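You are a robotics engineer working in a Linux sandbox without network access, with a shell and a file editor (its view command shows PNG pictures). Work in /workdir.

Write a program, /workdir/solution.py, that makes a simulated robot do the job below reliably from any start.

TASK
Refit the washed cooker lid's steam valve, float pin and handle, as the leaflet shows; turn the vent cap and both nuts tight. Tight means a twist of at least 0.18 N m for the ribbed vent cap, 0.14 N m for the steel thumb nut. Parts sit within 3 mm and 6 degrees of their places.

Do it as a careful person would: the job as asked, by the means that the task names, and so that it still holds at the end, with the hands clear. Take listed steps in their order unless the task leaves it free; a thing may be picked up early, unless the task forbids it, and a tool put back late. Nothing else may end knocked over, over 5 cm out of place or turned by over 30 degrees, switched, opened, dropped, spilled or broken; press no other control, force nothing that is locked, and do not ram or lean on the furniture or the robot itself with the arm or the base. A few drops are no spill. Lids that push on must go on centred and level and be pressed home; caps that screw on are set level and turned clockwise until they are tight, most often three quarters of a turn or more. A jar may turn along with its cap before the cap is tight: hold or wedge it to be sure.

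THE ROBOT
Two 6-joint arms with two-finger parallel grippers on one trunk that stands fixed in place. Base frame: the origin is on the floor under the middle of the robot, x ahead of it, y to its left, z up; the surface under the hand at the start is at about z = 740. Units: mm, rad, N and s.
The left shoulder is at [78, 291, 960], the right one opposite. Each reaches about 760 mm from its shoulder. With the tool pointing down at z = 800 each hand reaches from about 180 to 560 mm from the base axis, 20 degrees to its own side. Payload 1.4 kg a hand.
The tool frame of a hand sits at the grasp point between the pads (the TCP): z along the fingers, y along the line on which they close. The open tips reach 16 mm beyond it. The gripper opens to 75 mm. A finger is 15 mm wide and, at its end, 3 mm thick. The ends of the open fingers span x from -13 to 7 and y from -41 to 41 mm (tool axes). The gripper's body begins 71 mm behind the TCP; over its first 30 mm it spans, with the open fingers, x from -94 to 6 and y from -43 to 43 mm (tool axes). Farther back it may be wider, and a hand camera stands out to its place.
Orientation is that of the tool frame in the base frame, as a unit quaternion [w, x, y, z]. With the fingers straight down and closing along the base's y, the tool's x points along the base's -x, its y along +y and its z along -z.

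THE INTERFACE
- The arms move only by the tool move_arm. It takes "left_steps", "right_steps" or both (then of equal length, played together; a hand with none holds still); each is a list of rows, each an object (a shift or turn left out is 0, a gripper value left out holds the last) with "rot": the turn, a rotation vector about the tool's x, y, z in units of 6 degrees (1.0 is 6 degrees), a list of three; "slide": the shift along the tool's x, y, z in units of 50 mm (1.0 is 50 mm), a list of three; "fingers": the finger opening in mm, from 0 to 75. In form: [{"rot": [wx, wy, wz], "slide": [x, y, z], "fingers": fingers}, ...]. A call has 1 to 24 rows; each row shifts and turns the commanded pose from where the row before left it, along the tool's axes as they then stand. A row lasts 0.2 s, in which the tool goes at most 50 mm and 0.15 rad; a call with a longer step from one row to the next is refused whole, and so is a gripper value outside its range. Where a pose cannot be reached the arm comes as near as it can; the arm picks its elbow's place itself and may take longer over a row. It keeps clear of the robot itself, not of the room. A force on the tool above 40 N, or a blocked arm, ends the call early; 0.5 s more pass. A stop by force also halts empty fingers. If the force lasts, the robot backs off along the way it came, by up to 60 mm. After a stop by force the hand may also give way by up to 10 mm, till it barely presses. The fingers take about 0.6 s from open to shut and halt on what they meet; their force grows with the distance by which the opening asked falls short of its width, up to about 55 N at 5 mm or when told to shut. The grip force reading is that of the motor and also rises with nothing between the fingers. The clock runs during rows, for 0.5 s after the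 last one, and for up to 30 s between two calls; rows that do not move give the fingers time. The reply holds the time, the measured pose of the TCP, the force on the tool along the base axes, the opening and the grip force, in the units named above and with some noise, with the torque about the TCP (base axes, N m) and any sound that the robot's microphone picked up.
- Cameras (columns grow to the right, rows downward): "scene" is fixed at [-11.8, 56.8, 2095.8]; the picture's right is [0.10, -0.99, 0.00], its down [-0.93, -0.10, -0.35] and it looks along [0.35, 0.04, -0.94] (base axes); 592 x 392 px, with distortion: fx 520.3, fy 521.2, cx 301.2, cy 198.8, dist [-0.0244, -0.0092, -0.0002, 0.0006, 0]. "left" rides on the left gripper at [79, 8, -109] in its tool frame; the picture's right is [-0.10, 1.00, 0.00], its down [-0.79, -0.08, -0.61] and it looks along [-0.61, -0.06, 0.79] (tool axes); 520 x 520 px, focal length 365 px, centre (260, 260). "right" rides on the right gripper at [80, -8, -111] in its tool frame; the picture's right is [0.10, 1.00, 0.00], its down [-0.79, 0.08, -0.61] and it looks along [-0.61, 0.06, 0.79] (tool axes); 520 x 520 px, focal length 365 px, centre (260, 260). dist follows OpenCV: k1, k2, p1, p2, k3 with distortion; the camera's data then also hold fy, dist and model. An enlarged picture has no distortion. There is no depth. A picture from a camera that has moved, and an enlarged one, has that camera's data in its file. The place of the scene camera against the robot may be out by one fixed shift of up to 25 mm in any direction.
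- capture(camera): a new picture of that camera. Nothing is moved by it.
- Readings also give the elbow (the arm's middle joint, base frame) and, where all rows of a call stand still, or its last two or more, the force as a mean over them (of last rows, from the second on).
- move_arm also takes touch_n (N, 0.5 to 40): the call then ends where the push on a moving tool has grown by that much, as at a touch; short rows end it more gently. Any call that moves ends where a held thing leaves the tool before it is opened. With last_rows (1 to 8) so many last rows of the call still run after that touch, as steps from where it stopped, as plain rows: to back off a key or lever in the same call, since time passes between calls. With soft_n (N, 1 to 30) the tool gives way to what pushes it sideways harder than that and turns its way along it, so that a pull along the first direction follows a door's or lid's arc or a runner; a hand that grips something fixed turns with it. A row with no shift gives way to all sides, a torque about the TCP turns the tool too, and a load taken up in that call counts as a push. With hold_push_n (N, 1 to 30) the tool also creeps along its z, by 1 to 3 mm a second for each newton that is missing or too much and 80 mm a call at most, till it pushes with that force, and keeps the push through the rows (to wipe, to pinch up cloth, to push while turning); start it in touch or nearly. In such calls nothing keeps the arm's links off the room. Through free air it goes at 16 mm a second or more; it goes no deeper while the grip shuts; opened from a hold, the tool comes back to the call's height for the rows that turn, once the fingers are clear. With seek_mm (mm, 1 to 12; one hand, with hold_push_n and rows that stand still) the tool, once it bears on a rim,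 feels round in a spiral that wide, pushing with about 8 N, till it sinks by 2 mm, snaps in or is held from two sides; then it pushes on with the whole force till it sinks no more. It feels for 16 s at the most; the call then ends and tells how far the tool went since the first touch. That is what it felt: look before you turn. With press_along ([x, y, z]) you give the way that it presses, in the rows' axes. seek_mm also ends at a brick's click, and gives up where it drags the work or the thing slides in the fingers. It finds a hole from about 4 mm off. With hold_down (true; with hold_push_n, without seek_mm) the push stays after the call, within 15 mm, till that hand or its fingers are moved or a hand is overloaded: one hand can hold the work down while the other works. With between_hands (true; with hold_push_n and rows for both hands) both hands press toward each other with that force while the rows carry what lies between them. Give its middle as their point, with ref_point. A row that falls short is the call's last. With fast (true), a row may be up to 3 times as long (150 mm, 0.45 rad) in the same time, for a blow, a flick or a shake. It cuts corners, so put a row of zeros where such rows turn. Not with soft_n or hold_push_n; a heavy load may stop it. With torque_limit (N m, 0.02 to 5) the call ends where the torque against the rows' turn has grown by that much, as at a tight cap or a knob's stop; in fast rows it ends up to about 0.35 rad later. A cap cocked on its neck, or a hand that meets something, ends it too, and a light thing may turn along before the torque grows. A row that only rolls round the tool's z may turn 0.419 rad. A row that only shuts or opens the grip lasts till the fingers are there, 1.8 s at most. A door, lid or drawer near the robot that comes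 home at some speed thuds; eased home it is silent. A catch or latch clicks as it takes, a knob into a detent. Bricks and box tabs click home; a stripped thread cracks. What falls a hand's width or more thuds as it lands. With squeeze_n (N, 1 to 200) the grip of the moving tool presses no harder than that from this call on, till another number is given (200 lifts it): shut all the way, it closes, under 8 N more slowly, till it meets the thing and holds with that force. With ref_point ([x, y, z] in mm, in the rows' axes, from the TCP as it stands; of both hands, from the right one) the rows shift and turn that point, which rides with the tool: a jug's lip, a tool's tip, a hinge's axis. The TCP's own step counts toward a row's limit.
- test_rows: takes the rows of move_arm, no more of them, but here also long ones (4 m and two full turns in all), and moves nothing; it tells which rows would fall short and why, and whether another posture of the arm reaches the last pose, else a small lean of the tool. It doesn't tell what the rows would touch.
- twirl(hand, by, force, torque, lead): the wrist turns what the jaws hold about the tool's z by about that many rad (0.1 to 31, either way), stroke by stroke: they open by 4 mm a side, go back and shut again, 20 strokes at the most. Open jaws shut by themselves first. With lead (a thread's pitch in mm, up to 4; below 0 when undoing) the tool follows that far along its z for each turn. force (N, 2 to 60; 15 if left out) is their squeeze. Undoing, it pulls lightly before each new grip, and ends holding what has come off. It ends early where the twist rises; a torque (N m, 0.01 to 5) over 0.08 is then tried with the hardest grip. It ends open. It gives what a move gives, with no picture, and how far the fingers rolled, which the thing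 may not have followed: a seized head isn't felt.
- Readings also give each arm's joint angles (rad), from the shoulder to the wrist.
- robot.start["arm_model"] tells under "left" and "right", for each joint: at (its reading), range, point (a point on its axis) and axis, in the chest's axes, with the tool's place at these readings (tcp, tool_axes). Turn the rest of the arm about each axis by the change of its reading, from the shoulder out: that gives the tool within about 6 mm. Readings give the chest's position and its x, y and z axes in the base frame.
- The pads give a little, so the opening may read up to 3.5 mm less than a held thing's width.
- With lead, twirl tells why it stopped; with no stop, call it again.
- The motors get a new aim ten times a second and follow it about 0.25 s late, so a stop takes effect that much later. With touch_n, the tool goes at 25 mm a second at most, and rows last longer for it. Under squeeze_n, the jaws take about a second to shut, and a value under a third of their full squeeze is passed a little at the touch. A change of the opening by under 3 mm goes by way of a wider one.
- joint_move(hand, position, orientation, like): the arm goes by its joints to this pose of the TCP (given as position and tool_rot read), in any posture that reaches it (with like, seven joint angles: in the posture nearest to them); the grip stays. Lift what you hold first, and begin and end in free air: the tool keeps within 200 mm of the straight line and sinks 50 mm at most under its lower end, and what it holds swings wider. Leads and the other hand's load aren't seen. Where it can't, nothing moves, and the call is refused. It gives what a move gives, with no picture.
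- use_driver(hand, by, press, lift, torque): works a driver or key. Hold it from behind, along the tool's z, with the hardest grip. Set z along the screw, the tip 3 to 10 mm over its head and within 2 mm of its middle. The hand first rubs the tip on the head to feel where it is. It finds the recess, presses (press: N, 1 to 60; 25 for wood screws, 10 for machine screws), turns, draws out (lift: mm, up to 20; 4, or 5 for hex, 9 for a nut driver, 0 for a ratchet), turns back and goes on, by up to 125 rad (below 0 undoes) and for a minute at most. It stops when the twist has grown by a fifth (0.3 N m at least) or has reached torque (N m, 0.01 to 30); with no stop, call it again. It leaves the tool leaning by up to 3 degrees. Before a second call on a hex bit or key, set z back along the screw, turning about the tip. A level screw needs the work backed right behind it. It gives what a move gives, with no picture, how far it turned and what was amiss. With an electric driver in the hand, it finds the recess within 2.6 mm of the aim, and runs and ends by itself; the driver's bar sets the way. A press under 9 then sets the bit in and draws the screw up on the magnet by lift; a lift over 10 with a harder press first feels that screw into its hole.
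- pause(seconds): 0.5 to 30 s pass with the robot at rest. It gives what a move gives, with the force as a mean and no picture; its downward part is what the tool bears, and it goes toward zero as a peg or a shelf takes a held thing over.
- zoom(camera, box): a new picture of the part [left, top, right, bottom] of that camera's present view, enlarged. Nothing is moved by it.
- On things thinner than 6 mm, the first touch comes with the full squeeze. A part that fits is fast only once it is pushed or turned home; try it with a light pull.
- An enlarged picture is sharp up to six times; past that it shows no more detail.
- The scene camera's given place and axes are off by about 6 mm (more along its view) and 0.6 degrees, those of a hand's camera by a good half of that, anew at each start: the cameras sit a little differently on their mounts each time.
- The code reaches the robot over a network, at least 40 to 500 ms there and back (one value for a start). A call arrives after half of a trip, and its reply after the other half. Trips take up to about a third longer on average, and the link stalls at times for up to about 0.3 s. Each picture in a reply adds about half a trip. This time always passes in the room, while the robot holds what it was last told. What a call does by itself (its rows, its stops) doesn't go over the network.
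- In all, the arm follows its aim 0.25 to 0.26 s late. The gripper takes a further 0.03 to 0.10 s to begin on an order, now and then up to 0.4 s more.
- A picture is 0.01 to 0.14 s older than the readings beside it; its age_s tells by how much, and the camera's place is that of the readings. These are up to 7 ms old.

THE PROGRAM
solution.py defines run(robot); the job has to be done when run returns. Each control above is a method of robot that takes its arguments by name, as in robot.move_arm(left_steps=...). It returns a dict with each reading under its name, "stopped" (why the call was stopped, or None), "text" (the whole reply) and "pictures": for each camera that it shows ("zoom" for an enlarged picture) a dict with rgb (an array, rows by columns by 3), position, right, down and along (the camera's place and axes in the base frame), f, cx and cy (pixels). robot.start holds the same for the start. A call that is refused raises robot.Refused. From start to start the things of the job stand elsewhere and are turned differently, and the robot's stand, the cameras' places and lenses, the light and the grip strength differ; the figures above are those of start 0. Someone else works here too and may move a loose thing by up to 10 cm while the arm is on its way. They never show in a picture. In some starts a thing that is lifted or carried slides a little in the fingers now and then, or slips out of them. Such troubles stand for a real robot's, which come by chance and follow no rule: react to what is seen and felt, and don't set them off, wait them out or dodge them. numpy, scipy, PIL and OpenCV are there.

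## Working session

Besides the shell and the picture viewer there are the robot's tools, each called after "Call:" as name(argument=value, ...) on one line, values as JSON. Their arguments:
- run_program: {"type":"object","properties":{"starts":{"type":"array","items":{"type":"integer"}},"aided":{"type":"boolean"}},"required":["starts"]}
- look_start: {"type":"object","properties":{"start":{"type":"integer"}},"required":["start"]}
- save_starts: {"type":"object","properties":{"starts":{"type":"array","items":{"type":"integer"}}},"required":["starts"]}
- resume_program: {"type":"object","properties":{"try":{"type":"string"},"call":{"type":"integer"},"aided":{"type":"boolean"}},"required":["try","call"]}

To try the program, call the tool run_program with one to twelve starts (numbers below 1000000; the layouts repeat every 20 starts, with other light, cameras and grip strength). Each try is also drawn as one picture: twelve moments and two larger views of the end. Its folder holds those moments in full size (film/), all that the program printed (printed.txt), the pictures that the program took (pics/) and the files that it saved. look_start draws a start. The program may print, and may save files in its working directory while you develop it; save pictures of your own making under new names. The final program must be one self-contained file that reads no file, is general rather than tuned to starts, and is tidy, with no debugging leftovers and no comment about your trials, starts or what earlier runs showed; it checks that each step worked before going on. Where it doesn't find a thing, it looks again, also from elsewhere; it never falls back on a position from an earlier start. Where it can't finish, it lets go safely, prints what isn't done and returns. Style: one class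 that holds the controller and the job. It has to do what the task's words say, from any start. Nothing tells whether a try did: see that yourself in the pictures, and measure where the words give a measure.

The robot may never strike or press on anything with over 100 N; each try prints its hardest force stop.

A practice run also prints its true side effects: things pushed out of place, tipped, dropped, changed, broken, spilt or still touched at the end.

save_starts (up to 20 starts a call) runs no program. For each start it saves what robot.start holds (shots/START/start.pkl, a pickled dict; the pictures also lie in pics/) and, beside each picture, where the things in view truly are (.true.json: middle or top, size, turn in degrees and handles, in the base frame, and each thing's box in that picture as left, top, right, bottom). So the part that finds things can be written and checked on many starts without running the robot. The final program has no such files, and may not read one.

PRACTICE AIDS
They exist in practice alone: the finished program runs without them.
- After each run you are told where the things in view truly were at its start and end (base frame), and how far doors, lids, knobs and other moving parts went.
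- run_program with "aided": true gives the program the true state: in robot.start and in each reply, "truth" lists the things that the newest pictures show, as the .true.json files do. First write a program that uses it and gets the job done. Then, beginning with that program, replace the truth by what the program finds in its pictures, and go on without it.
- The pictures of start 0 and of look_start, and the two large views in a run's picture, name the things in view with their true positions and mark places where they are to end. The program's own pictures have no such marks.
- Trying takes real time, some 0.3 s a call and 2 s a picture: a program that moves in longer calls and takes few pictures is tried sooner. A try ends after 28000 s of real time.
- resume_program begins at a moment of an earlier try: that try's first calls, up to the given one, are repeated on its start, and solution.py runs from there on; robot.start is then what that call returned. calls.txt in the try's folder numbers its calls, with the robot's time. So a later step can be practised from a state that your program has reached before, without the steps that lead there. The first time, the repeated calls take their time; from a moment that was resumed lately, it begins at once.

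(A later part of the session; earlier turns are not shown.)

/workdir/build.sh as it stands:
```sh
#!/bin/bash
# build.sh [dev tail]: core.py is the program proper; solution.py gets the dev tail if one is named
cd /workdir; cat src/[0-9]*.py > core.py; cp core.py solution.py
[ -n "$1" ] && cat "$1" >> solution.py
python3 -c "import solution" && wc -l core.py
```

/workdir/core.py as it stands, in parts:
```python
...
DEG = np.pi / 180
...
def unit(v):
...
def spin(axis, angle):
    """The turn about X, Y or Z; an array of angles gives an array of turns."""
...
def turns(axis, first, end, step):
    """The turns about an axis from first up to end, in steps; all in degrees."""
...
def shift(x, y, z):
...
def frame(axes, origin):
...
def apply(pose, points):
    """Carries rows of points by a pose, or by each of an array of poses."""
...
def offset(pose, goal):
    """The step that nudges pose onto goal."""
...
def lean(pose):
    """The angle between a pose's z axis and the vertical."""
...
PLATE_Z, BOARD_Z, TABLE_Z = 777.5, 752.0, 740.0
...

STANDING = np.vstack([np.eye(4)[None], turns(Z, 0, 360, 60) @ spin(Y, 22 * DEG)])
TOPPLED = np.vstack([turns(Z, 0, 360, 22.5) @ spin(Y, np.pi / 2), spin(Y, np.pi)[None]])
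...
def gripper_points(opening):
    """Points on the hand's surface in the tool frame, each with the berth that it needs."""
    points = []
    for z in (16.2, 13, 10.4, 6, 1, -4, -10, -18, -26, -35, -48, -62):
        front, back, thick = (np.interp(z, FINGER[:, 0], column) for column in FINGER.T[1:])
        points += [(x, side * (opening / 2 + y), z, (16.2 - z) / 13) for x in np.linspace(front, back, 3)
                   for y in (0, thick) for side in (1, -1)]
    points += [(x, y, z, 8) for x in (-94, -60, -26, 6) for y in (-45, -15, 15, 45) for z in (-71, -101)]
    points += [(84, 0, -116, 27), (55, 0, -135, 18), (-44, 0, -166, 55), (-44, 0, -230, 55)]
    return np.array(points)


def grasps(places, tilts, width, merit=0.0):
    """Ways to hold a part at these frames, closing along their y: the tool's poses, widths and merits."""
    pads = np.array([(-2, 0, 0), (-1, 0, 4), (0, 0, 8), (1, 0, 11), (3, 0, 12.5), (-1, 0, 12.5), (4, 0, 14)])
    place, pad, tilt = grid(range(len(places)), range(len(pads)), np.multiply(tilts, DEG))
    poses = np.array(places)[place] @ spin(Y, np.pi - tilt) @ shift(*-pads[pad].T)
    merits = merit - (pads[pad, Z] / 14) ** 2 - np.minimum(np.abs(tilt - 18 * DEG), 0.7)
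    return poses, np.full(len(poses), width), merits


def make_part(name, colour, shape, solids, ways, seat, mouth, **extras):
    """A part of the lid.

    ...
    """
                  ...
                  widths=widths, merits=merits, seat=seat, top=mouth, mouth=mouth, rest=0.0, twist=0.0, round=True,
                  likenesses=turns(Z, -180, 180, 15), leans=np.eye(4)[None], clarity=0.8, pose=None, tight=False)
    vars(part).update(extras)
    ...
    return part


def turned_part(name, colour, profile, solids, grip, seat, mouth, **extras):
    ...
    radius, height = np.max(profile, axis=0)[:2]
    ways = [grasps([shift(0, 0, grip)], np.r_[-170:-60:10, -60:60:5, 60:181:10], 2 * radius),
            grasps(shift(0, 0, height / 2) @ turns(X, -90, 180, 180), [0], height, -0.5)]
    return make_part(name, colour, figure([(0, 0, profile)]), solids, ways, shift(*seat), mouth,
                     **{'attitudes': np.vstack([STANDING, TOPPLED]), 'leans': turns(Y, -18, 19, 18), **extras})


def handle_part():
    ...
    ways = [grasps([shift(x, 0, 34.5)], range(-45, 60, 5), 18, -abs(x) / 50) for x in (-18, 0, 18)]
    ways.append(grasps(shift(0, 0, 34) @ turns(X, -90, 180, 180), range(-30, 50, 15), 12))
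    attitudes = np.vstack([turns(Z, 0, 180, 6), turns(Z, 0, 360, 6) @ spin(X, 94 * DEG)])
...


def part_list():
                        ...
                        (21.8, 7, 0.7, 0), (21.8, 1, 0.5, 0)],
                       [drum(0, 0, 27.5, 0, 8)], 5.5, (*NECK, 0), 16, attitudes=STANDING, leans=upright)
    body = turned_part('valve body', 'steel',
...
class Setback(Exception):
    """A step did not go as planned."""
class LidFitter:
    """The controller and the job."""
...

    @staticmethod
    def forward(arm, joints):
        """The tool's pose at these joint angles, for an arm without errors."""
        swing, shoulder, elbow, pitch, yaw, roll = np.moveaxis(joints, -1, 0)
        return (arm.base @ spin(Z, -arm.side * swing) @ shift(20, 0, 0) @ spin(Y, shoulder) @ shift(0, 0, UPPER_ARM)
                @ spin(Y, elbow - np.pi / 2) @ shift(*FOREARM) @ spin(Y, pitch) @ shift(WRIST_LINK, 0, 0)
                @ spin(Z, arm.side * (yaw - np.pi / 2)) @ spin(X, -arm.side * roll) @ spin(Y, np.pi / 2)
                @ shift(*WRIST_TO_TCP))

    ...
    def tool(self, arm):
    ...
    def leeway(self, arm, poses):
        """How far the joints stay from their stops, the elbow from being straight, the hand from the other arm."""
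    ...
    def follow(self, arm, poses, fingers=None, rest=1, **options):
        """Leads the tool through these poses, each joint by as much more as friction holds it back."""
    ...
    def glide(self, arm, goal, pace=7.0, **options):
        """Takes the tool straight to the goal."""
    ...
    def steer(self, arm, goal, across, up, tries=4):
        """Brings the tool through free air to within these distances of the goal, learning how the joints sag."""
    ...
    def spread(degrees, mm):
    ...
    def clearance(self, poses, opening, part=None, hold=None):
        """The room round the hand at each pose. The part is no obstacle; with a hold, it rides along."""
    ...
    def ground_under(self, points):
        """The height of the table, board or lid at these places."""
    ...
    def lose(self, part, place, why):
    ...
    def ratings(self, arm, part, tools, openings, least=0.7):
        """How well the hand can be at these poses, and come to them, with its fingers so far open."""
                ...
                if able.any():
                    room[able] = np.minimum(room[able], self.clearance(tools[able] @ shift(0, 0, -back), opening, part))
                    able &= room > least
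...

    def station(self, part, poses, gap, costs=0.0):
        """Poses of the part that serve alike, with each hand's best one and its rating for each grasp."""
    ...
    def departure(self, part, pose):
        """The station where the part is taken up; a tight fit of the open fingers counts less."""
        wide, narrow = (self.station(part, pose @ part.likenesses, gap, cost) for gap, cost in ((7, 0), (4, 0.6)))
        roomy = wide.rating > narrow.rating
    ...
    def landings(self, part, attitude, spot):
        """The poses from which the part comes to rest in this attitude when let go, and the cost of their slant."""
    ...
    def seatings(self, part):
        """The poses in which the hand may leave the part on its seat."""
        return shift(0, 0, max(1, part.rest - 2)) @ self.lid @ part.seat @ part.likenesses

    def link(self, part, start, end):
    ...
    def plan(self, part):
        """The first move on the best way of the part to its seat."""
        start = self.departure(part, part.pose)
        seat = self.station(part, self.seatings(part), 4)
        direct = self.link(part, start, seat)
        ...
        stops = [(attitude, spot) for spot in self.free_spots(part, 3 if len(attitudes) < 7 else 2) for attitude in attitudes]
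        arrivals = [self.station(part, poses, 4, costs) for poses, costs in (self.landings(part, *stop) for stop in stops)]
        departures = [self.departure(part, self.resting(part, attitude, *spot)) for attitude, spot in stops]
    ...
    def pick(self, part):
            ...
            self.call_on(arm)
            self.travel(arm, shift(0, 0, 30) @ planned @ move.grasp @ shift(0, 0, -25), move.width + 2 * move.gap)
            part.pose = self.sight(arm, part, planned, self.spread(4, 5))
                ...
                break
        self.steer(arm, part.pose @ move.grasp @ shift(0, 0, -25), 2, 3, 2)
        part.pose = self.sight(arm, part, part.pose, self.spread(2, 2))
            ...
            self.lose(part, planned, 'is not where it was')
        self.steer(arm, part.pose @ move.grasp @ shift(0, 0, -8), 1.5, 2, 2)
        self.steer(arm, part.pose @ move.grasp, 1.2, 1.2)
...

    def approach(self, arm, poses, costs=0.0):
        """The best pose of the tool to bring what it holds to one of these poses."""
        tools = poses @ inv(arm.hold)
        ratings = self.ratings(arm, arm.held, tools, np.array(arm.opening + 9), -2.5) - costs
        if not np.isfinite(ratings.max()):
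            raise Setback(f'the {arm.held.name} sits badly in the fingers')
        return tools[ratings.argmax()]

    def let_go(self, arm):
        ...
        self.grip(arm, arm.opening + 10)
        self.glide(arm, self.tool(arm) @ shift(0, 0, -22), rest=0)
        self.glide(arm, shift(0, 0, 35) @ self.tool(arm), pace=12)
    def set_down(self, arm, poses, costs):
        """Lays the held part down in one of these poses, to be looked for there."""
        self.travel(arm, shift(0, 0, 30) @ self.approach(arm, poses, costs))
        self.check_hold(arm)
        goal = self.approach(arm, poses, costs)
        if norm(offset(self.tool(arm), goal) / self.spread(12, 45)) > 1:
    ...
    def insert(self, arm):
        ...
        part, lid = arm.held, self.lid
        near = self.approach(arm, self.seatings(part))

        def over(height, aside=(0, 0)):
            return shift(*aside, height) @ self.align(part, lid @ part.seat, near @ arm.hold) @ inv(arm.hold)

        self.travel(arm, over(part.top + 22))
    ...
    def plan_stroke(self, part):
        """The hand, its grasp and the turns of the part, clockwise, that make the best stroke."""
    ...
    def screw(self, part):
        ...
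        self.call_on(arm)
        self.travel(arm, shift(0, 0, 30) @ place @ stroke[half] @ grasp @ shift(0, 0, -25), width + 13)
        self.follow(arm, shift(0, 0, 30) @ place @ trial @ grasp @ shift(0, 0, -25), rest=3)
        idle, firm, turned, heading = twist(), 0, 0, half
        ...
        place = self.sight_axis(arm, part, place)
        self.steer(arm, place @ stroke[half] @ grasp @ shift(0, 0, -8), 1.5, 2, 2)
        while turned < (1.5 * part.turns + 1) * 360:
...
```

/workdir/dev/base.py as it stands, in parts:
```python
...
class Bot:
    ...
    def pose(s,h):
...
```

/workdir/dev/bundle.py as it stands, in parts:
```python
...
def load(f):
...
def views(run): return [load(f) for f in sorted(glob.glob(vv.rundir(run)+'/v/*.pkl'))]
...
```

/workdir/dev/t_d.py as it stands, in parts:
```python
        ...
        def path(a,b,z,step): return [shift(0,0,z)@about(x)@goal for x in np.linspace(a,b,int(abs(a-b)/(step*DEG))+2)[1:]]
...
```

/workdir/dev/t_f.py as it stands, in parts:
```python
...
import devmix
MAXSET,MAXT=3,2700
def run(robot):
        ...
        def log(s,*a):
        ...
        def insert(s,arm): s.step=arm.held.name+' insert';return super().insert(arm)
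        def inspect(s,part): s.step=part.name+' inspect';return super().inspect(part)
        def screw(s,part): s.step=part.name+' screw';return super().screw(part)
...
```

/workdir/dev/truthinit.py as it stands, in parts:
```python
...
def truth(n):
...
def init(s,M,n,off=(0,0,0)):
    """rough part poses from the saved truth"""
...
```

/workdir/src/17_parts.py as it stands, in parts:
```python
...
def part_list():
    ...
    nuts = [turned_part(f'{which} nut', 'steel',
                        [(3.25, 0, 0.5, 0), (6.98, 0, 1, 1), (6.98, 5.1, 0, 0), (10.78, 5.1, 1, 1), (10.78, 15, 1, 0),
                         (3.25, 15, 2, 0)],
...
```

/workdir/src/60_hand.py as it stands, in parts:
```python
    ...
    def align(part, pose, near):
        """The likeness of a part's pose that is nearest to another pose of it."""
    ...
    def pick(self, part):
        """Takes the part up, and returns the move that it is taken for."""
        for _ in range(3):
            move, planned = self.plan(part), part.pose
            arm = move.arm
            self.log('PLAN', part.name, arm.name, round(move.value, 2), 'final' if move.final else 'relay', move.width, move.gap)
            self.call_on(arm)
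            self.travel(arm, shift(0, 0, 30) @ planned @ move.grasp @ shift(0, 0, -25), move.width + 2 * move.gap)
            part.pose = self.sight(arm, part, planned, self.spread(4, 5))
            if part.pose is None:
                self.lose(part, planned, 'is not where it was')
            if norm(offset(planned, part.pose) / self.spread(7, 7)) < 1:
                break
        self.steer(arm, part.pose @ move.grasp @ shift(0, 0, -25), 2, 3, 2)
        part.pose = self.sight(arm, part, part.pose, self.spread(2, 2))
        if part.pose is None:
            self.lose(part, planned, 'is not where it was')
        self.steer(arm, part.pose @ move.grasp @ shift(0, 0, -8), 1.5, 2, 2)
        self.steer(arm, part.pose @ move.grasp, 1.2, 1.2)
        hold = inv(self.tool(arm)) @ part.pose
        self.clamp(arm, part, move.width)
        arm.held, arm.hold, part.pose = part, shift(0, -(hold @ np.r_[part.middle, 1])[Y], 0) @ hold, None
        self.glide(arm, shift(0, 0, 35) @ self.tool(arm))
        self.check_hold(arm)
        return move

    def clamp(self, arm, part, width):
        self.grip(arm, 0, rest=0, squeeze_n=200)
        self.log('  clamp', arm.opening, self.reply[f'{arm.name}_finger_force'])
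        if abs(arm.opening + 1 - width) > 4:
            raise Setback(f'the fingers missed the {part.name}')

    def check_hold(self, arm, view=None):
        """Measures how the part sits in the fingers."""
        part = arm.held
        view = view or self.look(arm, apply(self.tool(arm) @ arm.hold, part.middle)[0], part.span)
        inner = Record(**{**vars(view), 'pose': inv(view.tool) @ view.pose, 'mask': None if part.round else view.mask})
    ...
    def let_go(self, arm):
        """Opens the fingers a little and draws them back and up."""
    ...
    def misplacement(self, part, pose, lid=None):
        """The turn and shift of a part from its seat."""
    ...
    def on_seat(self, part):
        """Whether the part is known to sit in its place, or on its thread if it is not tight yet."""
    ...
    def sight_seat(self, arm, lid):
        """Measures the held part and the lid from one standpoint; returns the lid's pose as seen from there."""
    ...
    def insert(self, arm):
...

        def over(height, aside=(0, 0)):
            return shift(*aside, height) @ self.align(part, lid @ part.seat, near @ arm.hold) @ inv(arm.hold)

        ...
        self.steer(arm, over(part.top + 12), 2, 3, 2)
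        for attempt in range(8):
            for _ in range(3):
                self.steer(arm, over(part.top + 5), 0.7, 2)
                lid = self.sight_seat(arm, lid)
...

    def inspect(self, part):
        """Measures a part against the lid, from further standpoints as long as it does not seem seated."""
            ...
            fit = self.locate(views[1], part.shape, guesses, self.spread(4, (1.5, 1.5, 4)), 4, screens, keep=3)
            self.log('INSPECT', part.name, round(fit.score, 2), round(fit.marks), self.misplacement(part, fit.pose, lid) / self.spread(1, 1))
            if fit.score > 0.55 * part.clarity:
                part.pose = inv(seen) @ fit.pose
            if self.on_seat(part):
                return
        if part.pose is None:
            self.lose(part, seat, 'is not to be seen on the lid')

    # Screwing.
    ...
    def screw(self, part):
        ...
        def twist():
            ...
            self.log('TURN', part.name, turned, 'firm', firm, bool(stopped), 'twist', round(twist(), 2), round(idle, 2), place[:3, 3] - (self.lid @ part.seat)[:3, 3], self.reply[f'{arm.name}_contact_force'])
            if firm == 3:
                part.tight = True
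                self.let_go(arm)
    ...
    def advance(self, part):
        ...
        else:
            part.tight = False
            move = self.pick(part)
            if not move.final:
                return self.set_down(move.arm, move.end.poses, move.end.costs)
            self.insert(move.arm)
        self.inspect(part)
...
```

View /tmp/a.png

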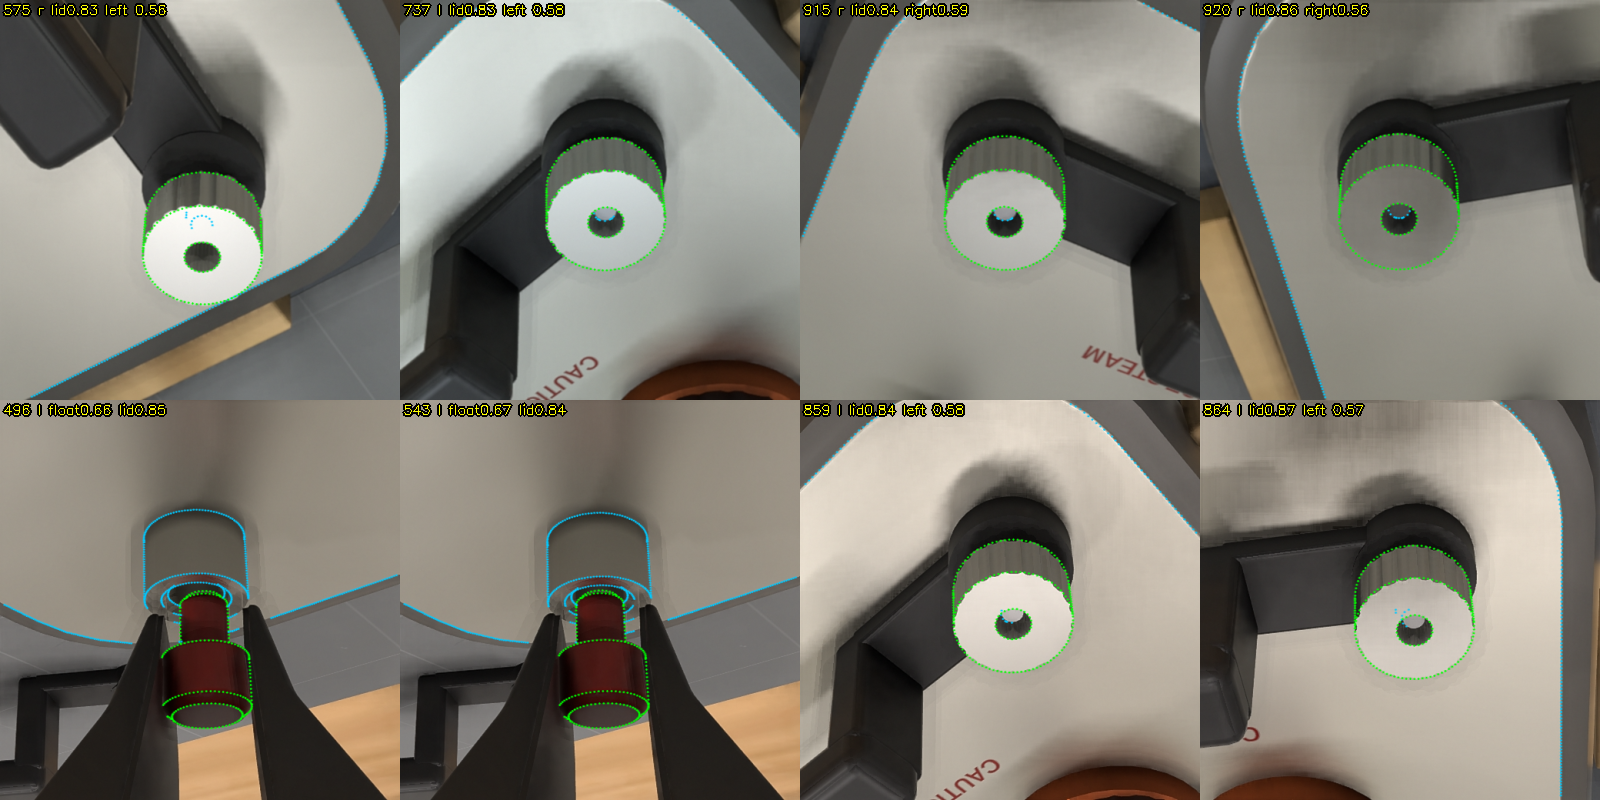

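```bash
cd /workdir && python3 - <<'E'
p='src/60_hand.py';s=open(p).read()
a=s.index("        for attempt in range(8):\n            for _ in range(3):\n                self.steer(arm, over(part.top + 5)")
b=s.index("    def inspect(self, part):")
s=s[:a]+'''        for _ in range(3):
            for _ in range(3):
                self.steer(arm, over(part.top + 5), 0.7, 2)
                lid = self.sight_seat(arm, lid)
                miss = self.misplacement(part, self.tool(arm) @ arm.hold, lid)
                self.log('  miss', miss / self.spread(1, 1))
                if norm(miss[3:5]) < 1.2 and norm(miss[:3]) < 1.5 * DEG:
                    break
            if part.top > part.mouth:
                self.steer(arm, over(part.mouth + 4), 0.8, 2, 3)
            self.glide(arm, over(part.mouth - 7), pace=3)
            aside = np.zeros(2)
            for radius in (0, 2.0, 3.2):
                if radius:
                    self.rub(arm, shift(*aside, 0) @ over(part.mouth - 8), radius)
                lid = self.sight_seat(arm, lid)
                seen = self.tool(arm) @ arm.hold
                height = (apply(seen, part.points) - apply(self.align(part, lid @ part.seat, seen), part.points))[:, Z].max()
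                self.log('PECK', part.name, radius, round(height - part.mouth, 1), self.misplacement(part, seen, lid) / self.spread(1, 1), self.reply[f'{arm.name}_contact_force'])
                if height < part.mouth - 2.5:
                    self.glide(arm, over(part.rest - 2), pace=4)
                    self.let_go(arm)
                    return
                aside -= 0.6 * np.clip(self.misplacement(part, seen, lid)[3:5], -3, 3)
            self.glide(arm, shift(0, 0, part.top - height + 8) @ self.tool(arm))
        raise Setback(f'the {part.name} will not go in')

    def rub(self, arm, goal, radius):
        """Leads the tool round the goal in a spiral, out to this radius and back."""
        angles = np.arange(47) * 30 * DEG
        radii = np.interp(angles, (0, 5 * np.pi, 7 * np.pi, angles[-1]), (0.5, radius, radius, 0))
        self.follow(arm, shift(radii * np.cos(angles), radii * np.sin(angles), 0) @ goal)

'''+s[b:]
s=s.replace('''        def over(height, aside=(0, 0)):
            return shift(*aside, height) @''','''        def over(height):
            return shift(0, 0, height) @''')
s=s.replace('''            self.log('INSPECT', part.name, round(fit.score, 2), round(fit.marks), self.misplacement(part, fit.pose, lid) / self.spread(1, 1))
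            if fit.score > 0.55 * part.clarity:
                part.pose = inv(seen) @ fit.pose
''','''            ray = unit(middle - views[1].pose[:3, 3])
            depth_error = np.clip(self.misplacement(part, fit.pose, lid)[3:5] @ ray[:2] / (ray[:2] @ ray[:2]), -2, 2)
            self.log('INSPECT', part.name, round(fit.score, 2), round(fit.marks), self.misplacement(part, shift(*-depth_error * ray) @ fit.pose, lid) / self.spread(1, 1), round(depth_error, 1))
            if fit.score > 0.55 * part.clarity:
                part.pose = inv(seen) @ shift(*-depth_error * ray) @ fit.pose
''')
s=s.replace('''        if part.pose is None:
            self.lose(part, seat, 'is not to be seen on the lid')
''','''        if part.pose is None:
            self.lose(part, seat, 'is not to be seen on the lid')
        raise Setback(f'the {part.name} is not in its place')
''')
s=s.replace("            if firm == 3:\n","            if firm >= (3 if twist() - idle > 2 * part.twist else 5):\n")
s=s.replace('''        if self.on_seat(part):
            self.screw(part)
        else:
            part.tight = False
''','''        part.tight = False
        if self.on_seat(part):
            self.screw(part)
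        else:
''')
open(p,'w').write(s)
p='src/17_parts.py';s=open(p).read()
s=s.replace("(10.78, 5.1, 1, 1), (10.78, 15, 1, 0)","(10.86, 5.1, 1, 1), (10.86, 15, 1, 0)")
open(p,'w').write(s)
p='dev/t_f.py';s=open(p).read()
s=s.replace("MAXSET,MAXT=3,2700","MAXSET,MAXT=4,4000")
open(p,'w').write(s)
E
cat > dev/pl2.py <<'E'
# planner on exact poses: truth centres with attitudes from the search of run 031 where found
import sys,runpy;sys.argv=['pl']+sys.argv[1:];runpy.run_path('/workdir/dev/pl.py')
E
rm dev/pl2.py; ./build.sh; (OMP_NUM_THREADS=1 python3 dev/pl.py 0 3 4 5 7 8 9 11 12 13 & OMP_NUM_THREADS=1 python3 dev/pl.py 14 15 16 17 18 19; wait); for n in 8 4; do python3 - <<E
import sys;sys.path.insert(0,'dev');import truthinit
print($n,[(t['name'].split()[-1],t['centre'],t['tilt']) for t in truthinit.truth($n)])
E
done
```

```text
1450 core.py
0 6s 
14 40s nut: FAIL
3 40s nut: FAIL
4 9s ring: l -2.2 w55+7 h44 t45>h-30 t45 | pin: l -0.3 w16+7 h-0 t20>h-45 t20 @360,0,0 / r -0.8 w16+7 h45 t40>h15 t40
5 6s 
15 29s pin: l -1.9 w23+7 h-4 t30>h30 t0 @326,-70,90 / r -1.6 w16+7 h120 t-40>h30 t50
7 8s 
8 20s ring: FAIL | ball: r -2.1 w16+7 h54 t48>h15 t53 | cap: r -1.8 w52+7 h51 t60>h15 t60 | pin: FAIL | handle: FAIL | nut: FAIL
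9 11s handle: FAIL
16 39s pin: l -2.0 w16+7 h-4 t55>h-30 t55 | nut: r -3.1 w22+7 h96 t45 c-15>h150 t-45 | nut: FAIL
11 9s handle: r -1.8 w12+7 h76 t15>h0 t15 c72 @320,-306,18 / r -0.2 w18+7 h-0 t15>h90 t15
17 4s 
12 5s 
18 4s 
13 5s 
19 39s nut: r -3.3 w22+7 h-10 t40>h120 t-32 @356,6,108 / r -1.8 w22+7 h120 t35>h-90 t-55
8 [('ring', [465.0, 284.0, 744.0], 0), ('body', [501.0, 117.0, 754.0], 0), ('ball', [496.0, 215.0, 748.0], 0), ('pin', [755.0, 159.0, 763.0], 0), ('handle', [519.0, -323.0, 760.0], 0), ('cap', [576.0, 197.0, 771.0], 0), ('nut', [544.0, -200.0, 747.0], 0), ('nut', [712.0, -345.0, 747.0], 0)]
4 [('ring', [370.0, 274.0, 744.0], 0), ('body', [496.0, 196.0, 760.0], 31), ('ball', [544.0, 475.0, 760.0], 0), ('pin', [498.0, 414.0, 751.0], 0), ('handle', [470.0, -308.0, 760.0], 0), ('cap', [733.0, 215.0, 771.0], 0), ('nut', [474.0, -151.0, 747.0], 0), ('nut', [667.0, -275.0, 759.0], 0), ('lid', [615.0, -33.0, 776.0], 0)]
```

```bash
cd /workdir && cat > dev/pl2.py <<'E'
# pl2.py N.. : planner with the poses found in run 031 where they agree with the truth
import sys,pickle,time,glob;sys.path.insert(0,'/workdir/dev');sys.path.insert(0,'/workdir')
from core import *
import core,truthinit
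np.set_printoptions(precision=2,suppress=True,linewidth=200)
def ht(T): return f"h{np.arctan2(-T[0,1],T[1,1])/DEG:.0f} t{np.arctan2(np.cross(T[:3,1],[0,0,1])@T[:3,2],-T[2,2])/DEG:.0f}"+(f" c{np.arcsin(T[2,1])/DEG:.0f}" if abs(T[2,1])>.1 else '')
def setup(n):
    s=LidFitter(Record(start=pickle.load(open(f'/workdir/shots/{n}/start.pkl','rb'))));s.lid=shift(*truthinit.LIDS[n],PLATE_Z);truthinit.init(s,vars(core),n)
    for p in s.parts:
        c=apply(p.pose,p.middle)[0];g=s.ground_under(c[None])[0];p.pose=shift(0,0,max(0,g-apply(p.pose,p.points)[:,2].min()))@p.pose
    for d in glob.glob('/workdir/runs/03[1-9]_start*'):
        if int(d.split('start')[1])%20!=n: continue
        for f in glob.glob(d+'/state_*.pkl'):
            st=pickle.load(open(f,'rb'))
            if st['tag'] not in('found','sealing ring'): continue
            for p in s.parts:
                for q in st['parts']:
                    if q['pose'] is None or q['name'].split()[-1]!=p.kind: continue
                    e=apply(p.pose,p.middle)[0]-apply(q['pose'],p.middle)[0]
                    if norm(e[:2])<28 and abs(e[2])<3 and abs(lean(q['pose'])-lean(p.pose))<(.6 if p.kind in('ring','cap','body') else .2): p.pose=shift(*e[:2],0)@q['pose']
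    return s
def story(s,p,show=False):
    o=[]
    for k in range(5):
        try: m=s.plan(p)
        except Setback as e: o.append(f'FAIL@{p.pose[:3,3].round()} l{lean(p.pose)/DEG:.0f} ax{p.pose[:3,2].round(1)}');break
        G=m.grasp;L=[l for l in p.likenesses if np.abs(p.grasps-inv(l)@G).max(axis=(1,2)).min()<1e-6][0];g=inv(L)@G
        r=s.ratings(m.arm,p,m.end.poses@g,np.array(min(75,m.width+8)))-m.end.costs;E=m.end.poses[r.argmax()]
        if show or m.value<-1.8 or not m.final or o: o.append(f"{m.arm.name[0]} {m.value:.1f} w{m.width:.0f}+{m.gap} {ht(p.pose@m.grasp)}>{ht(E@g)}"+('' if m.final else f" @{E[0,3]:.0f},{E[1,3]:.0f},{lean(E)/DEG:.0f}"))
        if m.final: break
        p.pose=m.end.poses[len(p.leans)//2]
    p.pose=s.lid@p.seat
    return o
if __name__=='__main__':
  for n in map(int,sys.argv[1:]):
    s=setup(n);out=[];t0=time.time()
    for p in s.parts:
        o=story(s,p)
        if o: out.append(p.name.split()[-1]+': '+' / '.join(o))
    print(n,f'{time.time()-t0:.0f}s',' | '.join(out),flush=True)
E
(OMP_NUM_THREADS=1 python3 dev/pl2.py 3 9 8 0 & OMP_NUM_THREADS=1 python3 dev/pl2.py 14 16 19; wait)
```

```text
3 7s nut: l -2.2 w22+7 h-28 t41 c13>h75 t-50
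9 11s handle: FAIL@[ 578. -149.  752.] l0 ax[ 0. -0.  1.]
8 19s ring: FAIL@[465. 284. 740.] l0 ax[0. 0. 1.] | ball: r -2.1 w16+7 h54 t48>h15 t53 | pin: FAIL@[755. 159. 752.] l0 ax[ 0. -0.  1.] | handle: FAIL@[ 519. -323.  740.] l0 ax[0. 0. 1.] | nut: FAIL@[ 712. -345.  740.] l0 ax[0. 0. 1.]
14 42s nut: r -2.1 w22+7 h-62 t31 c15>h30 t30 c-15 @354,136,90 / l -1.5 w22+7 h30 t-30>h-15 t60
16 11s pin: l -2.0 w16+7 h-0 t55>h-30 t55 | nut: r -2.0 w22+7 h6 t46>h150 t-45 | nut: FAIL@[ 676. -148.  752.] l0 ax[0. 0. 1.]
0 20s pin: l -1.7 w16+7 h-1 t-1>h-120 t0 @366,130,90 / l -1.7 w16+7 h-120 t-40>h-30 t50
19 38s nut: r -3.2 w22+7 h-15 t40>h120 t-32 @356,6,108 / r -1.8 w22+7 h120 t35>h-90 t-55
```

```bash
cd /workdir && cat > /tmp/q.py <<'E'
import sys;sys.path.insert(0,'/workdir/dev')
from pl2 import *
for n,name in ((9,'handle'),(16,'right nut'),(16,'left nut')):
    s=setup(n)
    print(n,[(t['name'].split()[-1],t['centre'],t['tilt'],t['yaw']) for t in truthinit.truth(n)])
    for p in s.parts:
        if p.name==name: break
        p.pose=s.lid@p.seat
    d=s.departure(p,p.pose);e=s.station(p,s.seatings(p),4)
    print(name,p.pose[:3,3],'dep ok',np.isfinite(d.rating).sum(1),'seat ok',np.isfinite(e.rating).sum(1))
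    tools=(p.pose@p.likenesses)@p.grasps[:,None]
    for a in s.arms:
        lw=s.leeway(a,tools);ok=(lw>0)&(tools[...,2,2]<-.25)
        if ok.any():
            c=s.clearance(tools[ok],p.widths[0]+8,p);i=c.argmax();print(a.name,ok.sum(),c.max(),ht(tools[ok][i]))
E
python3 /tmp/q.py
```

```text
9 [('ring', [429.0, 581.0, 753.0], 20, -32.0), ('body', [547.0, 226.0, 766.0], 0, 11.0), ('ball', [577.0, 390.0, 760.0], 0, -81.0), ('pin', [393.0, 414.0, 751.0], 0, 57.0), ('handle', [578.0, -149.0, 772.0], 0, -77.0), ('cap', [391.0, 227.0, 766.0], 18, -37.0), ('nut', [386.0, -209.0, 747.0], 0, -50.0), ('nut', [516.0, -196.0, 747.0], 0, -26.0), ('lid', [515.0, 67.0, 776.0], 0, -90.0), ('board', [560.0, 197.0, 755.0], 0, -90.0)]
handle [ 578. -149.  752.] dep ok [0 0] seat ok [441 138]
left 7 -15.692948341369629 h-76 t55
16 [('ring', [463.0, 114.0, 756.0], 0, -115.0), ('body', [397.0, 326.0, 754.0], 0, 173.0), ('ball', [527.0, 238.0, 760.0], 0, 74.0), ('pin', [549.0, 299.0, 763.0], 0, -169.0), ('handle', [432.0, -155.0, 760.0], 0, -84.0), ('cap', [405.0, 232.0, 759.0], 0, 105.0), ('nut', [676.0, -148.0, 759.0], 0, -164.0), ('nut', [438.0, -4.0, 750.0], 90, -84.0), ('lid', [565.0, -83.0, 776.0], 0, -90.0), ('board', [610.0, 47.0, 755.0], 0, -90.0)]
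right nut [ 676. -148.  752.] dep ok [0 0] seat ok [ 23 169]
right 279 1.936151801622831 h16 t35
16 [('ring', [463.0, 114.0, 756.0], 0, -115.0), ('body', [397.0, 326.0, 754.0], 0, 173.0), ('ball', [527.0, 238.0, 760.0], 0, 74.0), ('pin', [549.0, 299.0, 763.0], 0, -169.0), ('handle', [432.0, -155.0, 760.0], 0, -84.0), ('cap', [405.0, 232.0, 759.0], 0, 105.0), ('nut', [676.0, -148.0, 759.0], 0, -164.0), ('nut', [438.0, -4.0, 750.0], 90, -84.0), ('lid', [565.0, -83.0, 776.0], 0, -90.0), ('board', [610.0, 47.0, 755.0], 0, -90.0)]
left nut [445.46  -3.22 751.11] dep ok [38 42] seat ok [108 131]
left 691 8.13568115234375 h6 t11
right 709 8.13568115234375 h6 t11
```

Call:
look_start(start=8)

```text
clock: 0.0
left_position: [269.0, 456.7, 976.1]
left_tool_rot: [-0.001, -0.001, 1.0, 0.007]
left_contact_force: [-0.1, -0.3, -0.6]
left_moment: [-0.01, -0.02, 0.0]
left_opening: 74.8
left_finger_force: 0.0
left_joint angles: [-0.548, 0.091, 0.0, 1.747, 1.299, 1.585, -0.545]
left_elbow: [97.3, 321.0, 1223.1]
right_position: [257.2, -472.9, 976.9]
right_tool_rot: [0.002, 0.0, 1.0, -0.008]
right_contact_force: [-0.9, 0.8, -0.3]
right_moment: [-0.04, -0.01, 0.02]
right_opening: 75.0
right_finger_force: 0.1
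right_joint angles: [-0.616, 0.082, 0.0, 1.751, 1.295, 1.581, -0.616]
right_elbow: [94.7, -324.6, 1223.2]
chest position: [-0.1, 0.1, 960.0]
chest axes: [[1.0, 0.0, 0.0], [0.0, 1.0, 0.0], [0.0, 0.0, 1.0]]
pictures: runs/033_start8/pics/000_scene.png, runs/033_start8/pics/000_right.png, runs/033_start8/pics/000_left.png
```

```bash
cd /workdir && python3 - <<'E'
import cv2,numpy as np
a=cv2.imread('runs/033_start8/pics/000_scene.png');print(a.shape)
b=cv2.imread('shots/9/pics/000_scene.png');c=cv2.imread('shots/16/pics/000_scene.png');d=cv2.imread('shots/8/pics/000_scene.png')
f=lambda x:cv2.resize(x,(888,588),interpolation=cv2.INTER_CUBIC)
cv2.imwrite('/tmp/a.png',np.vstack([np.hstack([f(a),f(d)]),np.hstack([f(b),f(c)])]))
E
ls runs/032_start21/film | head -20
```

```text
(392, 592, 3)
00_0s.png
01_54s.png
02_100s.png
03_174s.png
04_287s.png
05_408s.png
06_624s.png
07_817s.png
08_1005s.png
09_1237s.png
10_1447s.png
11_1696s.png
```

View /tmp/a.png

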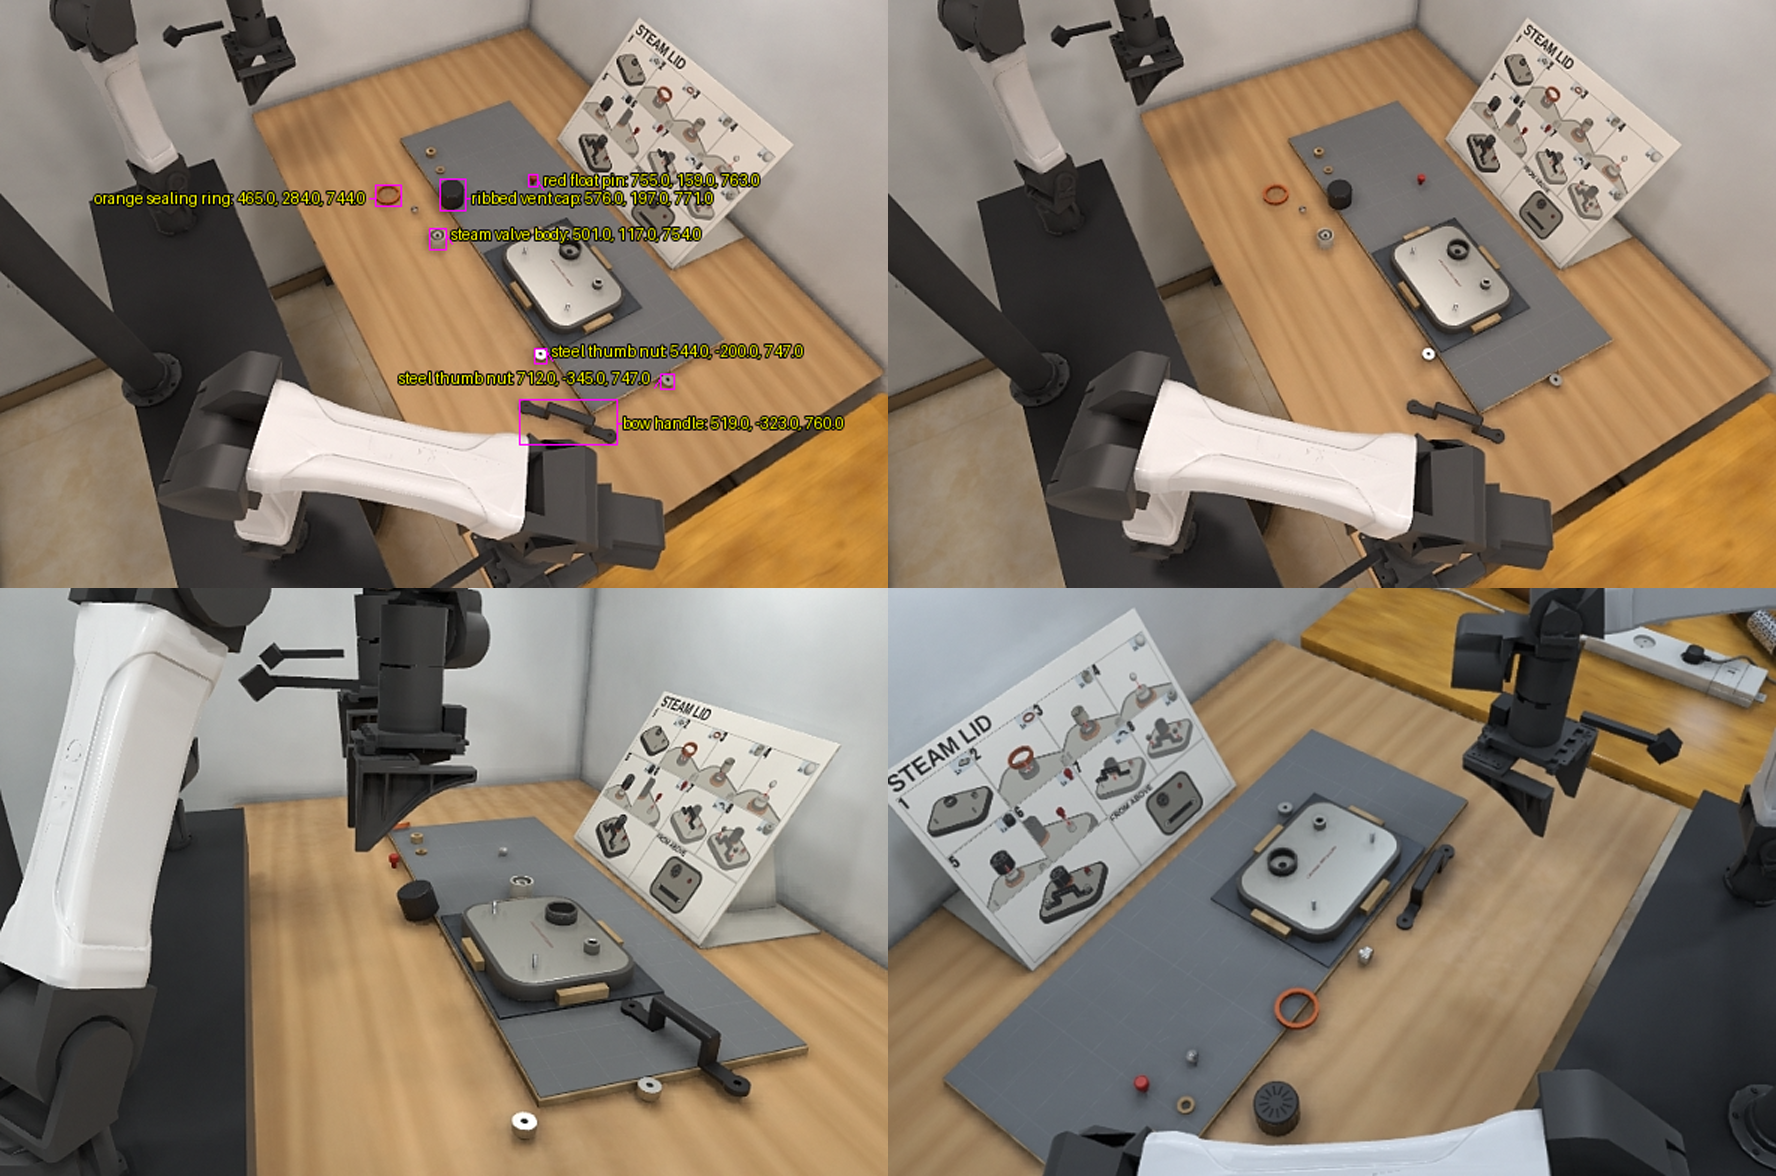

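```bash
cd /workdir && python3 - <<'E'
p='src/17_parts.py';s=open(p).read()
s=s.replace("[(84, 0, -116, 27), (55, 0, -135, 18),","[(85, 0, -117, 20), (50, 0, -124, 15),")
s=s.replace('''def grasps(places, tilts, width, merit=0.0):
    """Ways to hold a part at these frames, closing along their y: the tool's poses, widths and merits."""
    pads = np.array([(-2, 0, 0), (-1, 0, 4), (0, 0, 8), (1, 0, 11), (3, 0, 12.5), (-1, 0, 12.5), (4, 0, 14)])
''','''def grasps(places, tilts, width, merit=0.0, pads=PADS):
    """Ways to hold a part at these frames, closing along their y: the tool's poses, widths and merits."""
''')
s=s.replace('''STANDING = np.vstack(''','''PADS = np.array([(-2, 0, 0), (-1, 0, 4), (0, 0, 8), (1, 0, 11), (3, 0, 12.5), (-1, 0, 12.5), (4, 0, 14)])
STANDING = np.vstack(''')
s=s.replace('''    ways = [grasps([shift(0, 0, grip)], np.r_[-170:-60:10, -60:60:5, 60:181:10], 2 * radius),
''','''    ways = [grasps([shift(0, 0, grip)], np.r_[-170:-60:10, -60:60:5, 60:181:10], 2 * radius),
            grasps(shift(0, 0, max(grip, height - 5) + np.array([2, 4, 6])), range(30, 65, 5), 2 * radius, -1.5, PADS[-1:]),
''')
s=s.replace('''    ways.append(grasps(shift(0, 0, 34) @ turns(X, -90, 180, 180)''','''    ways += [grasps(shift(0, 0, 34) @ spin(X, np.array([cant, -cant]) * DEG), range(-30, 50, 10), 18.5, -0.5 - cant / 60,
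                    PADS[1:4]) for cant in (15, 25, 35, 45)]
    ways.append(grasps(shift(0, 0, 34) @ turns(X, -90, 180, 180)''')
s=s.replace("leans=np.eye(4)[None], clarity","leans=np.eye(4)[None], slants=np.eye(4)[None], clarity")
s=s.replace("16, attitudes=STANDING, leans=upright)","16, attitudes=STANDING, leans=upright, slants=turns(Y, -5, 6, 5))")
open(p,'w').write(s)

p='src/20_arm.py';s=open(p).read()
s=s.replace('''    @staticmethod
    def bearing(''','''    @staticmethod
    def backed(tools, way):
        """The tool drawn back by that way, as nearly straight up as the plane of its fingers allows."""
        up = (0, 0, 1) - tools[..., Z, Y, None] * tools[..., :3, Y] - 0.2 * tools[..., :3, Z]
        return shift(*np.moveaxis(way * unit(up), -1, 0)) @ tools

    @staticmethod
    def bearing(''')
open(p,'w').write(s)

p='src/50_plan.py';s=open(p).read()
s=s.replace("self.clearance(tools[able] @ shift(0, 0, -back), opening, part)","self.clearance(self.backed(tools[able], back), opening, part)")
s=s.replace('''        """The poses in which the hand may leave the part on its seat."""
        return shift(0, 0, max(1, part.rest - 2)) @ self.lid @ part.seat @ part.likenesses
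''','''        """The poses in which the hand may leave the part on its seat, and the cost of their slant."""
        turned = (part.likenesses[:, None] @ part.slants).reshape(-1, 4, 4)
        return (shift(0, 0, max(1, part.rest - 2)) @ self.lid @ part.seat @ turned,
                12 * np.tile(lean(part.slants), len(part.likenesses)))
''')
s=s.replace("def station(self, part, poses, gap, costs=0.0):","def station(self, part, poses, costs, gap=4):")
s=s.replace("self.station(part, pose @ part.likenesses, gap, cost)","self.station(part, pose @ part.likenesses, cost, gap)")
s=s.replace("self.station(part, self.seatings(part), 4)","self.station(part, *self.seatings(part))")
s=s.replace("[self.station(part, poses, 4, costs) for poses, costs in (self.landings(part, *stop) for stop in stops)]","[self.station(part, *self.landings(part, *stop)) for stop in stops]")
open(p,'w').write(s)

p='src/60_hand.py';s=open(p).read()
s=s.replace("shift(0, 0, 30) @ planned @ move.grasp @ shift(0, 0, -25)","self.backed(planned @ move.grasp, 50)")
s=s.replace("part.pose @ move.grasp @ shift(0, 0, -25)","self.backed(part.pose @ move.grasp, 25)")
s=s.replace("part.pose @ move.grasp @ shift(0, 0, -8)","self.backed(part.pose @ move.grasp, 8)")
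s=s.replace('''    def approach(self, arm, poses, costs=0.0):
        """The best pose of the tool to bring what it holds to one of these poses."""
        tools = poses @ inv(arm.hold)
        ratings = self.ratings(arm, arm.held, tools, np.array(arm.opening + 9), -2.5) - costs''','''    def handiest(self, arm, poses, costs):
        """That one of these poses to which the hand can best bring what it holds."""
        ratings = self.ratings(arm, arm.held, poses @ inv(arm.hold), np.array(arm.opening + 9), -2.5) - costs''')
s=s.replace("        return tools[ratings.argmax()]\n","        return poses[ratings.argmax()]\n")
s=s.replace('''        self.glide(arm, self.tool(arm) @ shift(0, 0, -22), rest=0)''','''        self.glide(arm, self.backed(self.tool(arm), 22), rest=0)''')
s=s.replace("shift(0, 0, 30) @ self.approach(arm, poses, costs))","shift(0, 0, 30) @ self.handiest(arm, poses, costs) @ inv(arm.hold))")
s=s.replace("goal = self.approach(arm, poses, costs)","goal = self.handiest(arm, poses, costs) @ inv(arm.hold)")
s=s.replace('''        near = self.approach(arm, self.seatings(part))

        def over(height):
            return shift(0, 0, height) @ self.align(part, lid @ part.seat, near @ arm.hold) @ inv(arm.hold)
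''','''        attitude = self.handiest(arm, *self.seatings(part))[:3, :3]

        def over(height):
            return shift(0, 0, height) @ lid @ frame(attitude, part.seat[:3, 3]) @ inv(arm.hold)
''')
s=s.replace("            near = self.approach(arm, self.seatings(part))\n","            attitude = self.handiest(arm, *self.seatings(part))[:3, :3]\n")
s=s.replace("miss = self.misplacement(part, self.tool(arm) @ arm.hold, lid)\n","miss = offset(over(0) @ arm.hold, self.tool(arm) @ arm.hold)\n")
s=s.replace("shift(0, 0, 30) @ place @ stroke[half] @ grasp @ shift(0, 0, -25)","self.backed(place @ stroke[half] @ grasp, 50)")
s=s.replace("shift(0, 0, 30) @ place @ trial @ grasp @ shift(0, 0, -25)","self.backed(place @ trial @ grasp, 50)")
s=s.replace("place @ stroke[half] @ grasp @ shift(0, 0, -25)","self.backed(place @ stroke[half] @ grasp, 25)")
s=s.replace("place @ stroke[half] @ grasp @ shift(0, 0, -8)","self.backed(place @ stroke[half] @ grasp, 8)")
open(p,'w').write(s)

p='dev/pl2.py';s=open(p).read()
s=s.replace("    p.pose=s.lid@p.seat\n    return o","""    p.pose=s.lid@p.seat
    if p.twist:
        s.log=lambda *a:o.append(f'stroke {a[1][0]} {a[2]} t{a[4]}') if a[2]<100 else 0
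        try: s.plan_stroke(p)
        except Setback: o.append('NOSTROKE')
    return o""")
open(p,'w').write(s)
E
./build.sh; grep -n "shift(0, 0, -\|approach" core.py; (OMP_NUM_THREADS=1 python3 dev/pl2.py 8 9 3 4 0 7 11 & OMP_NUM_THREADS=1 python3 dev/pl2.py 16 14 19 15; wait)
```

```text
1460 core.py
1201:        self.glide(arm, shift(0, 0, -1.5) @ goal, pace=3)
1360:            stopped = self.follow(arm, shift(0, 0, -1) @ place @ path[1:] @ grasp, **options)
16 16s nut: r -2.0 w22+7 h6 t51>h150 t-40 / stroke l 97.5 t25 | nut: r -2.9 w22+7 h16 t40>h15 t40
8 21s ring: l -1.2 w55+7 h2 t10>h-45 t10 @360,0,0 / r -2.9 w55+7 h45 t50>h15 t55 | ball: r -2.1 w16+7 h54 t48>h15 t53 | cap: stroke r 52.5 t60 | pin: l -2.4 w16+7 h-15 t55>h-45 t55 @360,0,0 / r -1.0 w16+7 h45 t50>h15 t50 | nut: stroke l 90.0 t55 | nut: r -3.6 w22+7 h-9 t45>h15 t45 / stroke r 97.5 t55
9 10s 
3 10s nut: l -2.2 w22+7 h-28 t41 c13>h75 t-50
4 13s ring: l -2.2 w55+7 h61 t53>h-30 t50 | cap: stroke l 67.5 t55 | pin: l -0.3 w16+7 h-0 t20>h-45 t20 @360,0,0 / r -0.8 w16+7 h45 t40>h15 t40 | nut: stroke r 90.0 t25
14 49s nut: r -2.1 w22+7 h-62 t31 c15>h30 t30 c-15 @354,136,90 / l -1.5 w22+7 h30 t-20>h-15 t70
0 27s pin: l -1.7 w16+7 h-1 t-1>h-120 t0 @366,130,90 / l -1.7 w16+7 h-120 t-40>h-30 t50
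7 13s 
11 18s handle: r -1.6 w12+7 h75 t14>h0 t15 c72 @320,-306,18 / r -0.2 w18+7 h-0 t15>h90 t15
19 49s nut: r -3.4 w22+7 h-15 t50>h150 t-22 c-15 @354,143,107 / l -1.4 w22+7 h-30 t-20>h-15 t70
15 33s pin: l -1.9 w23+7 h-4 t30>h30 t0 @326,-70,90 / r -1.6 w16+7 h120 t-40>h30 t50
```

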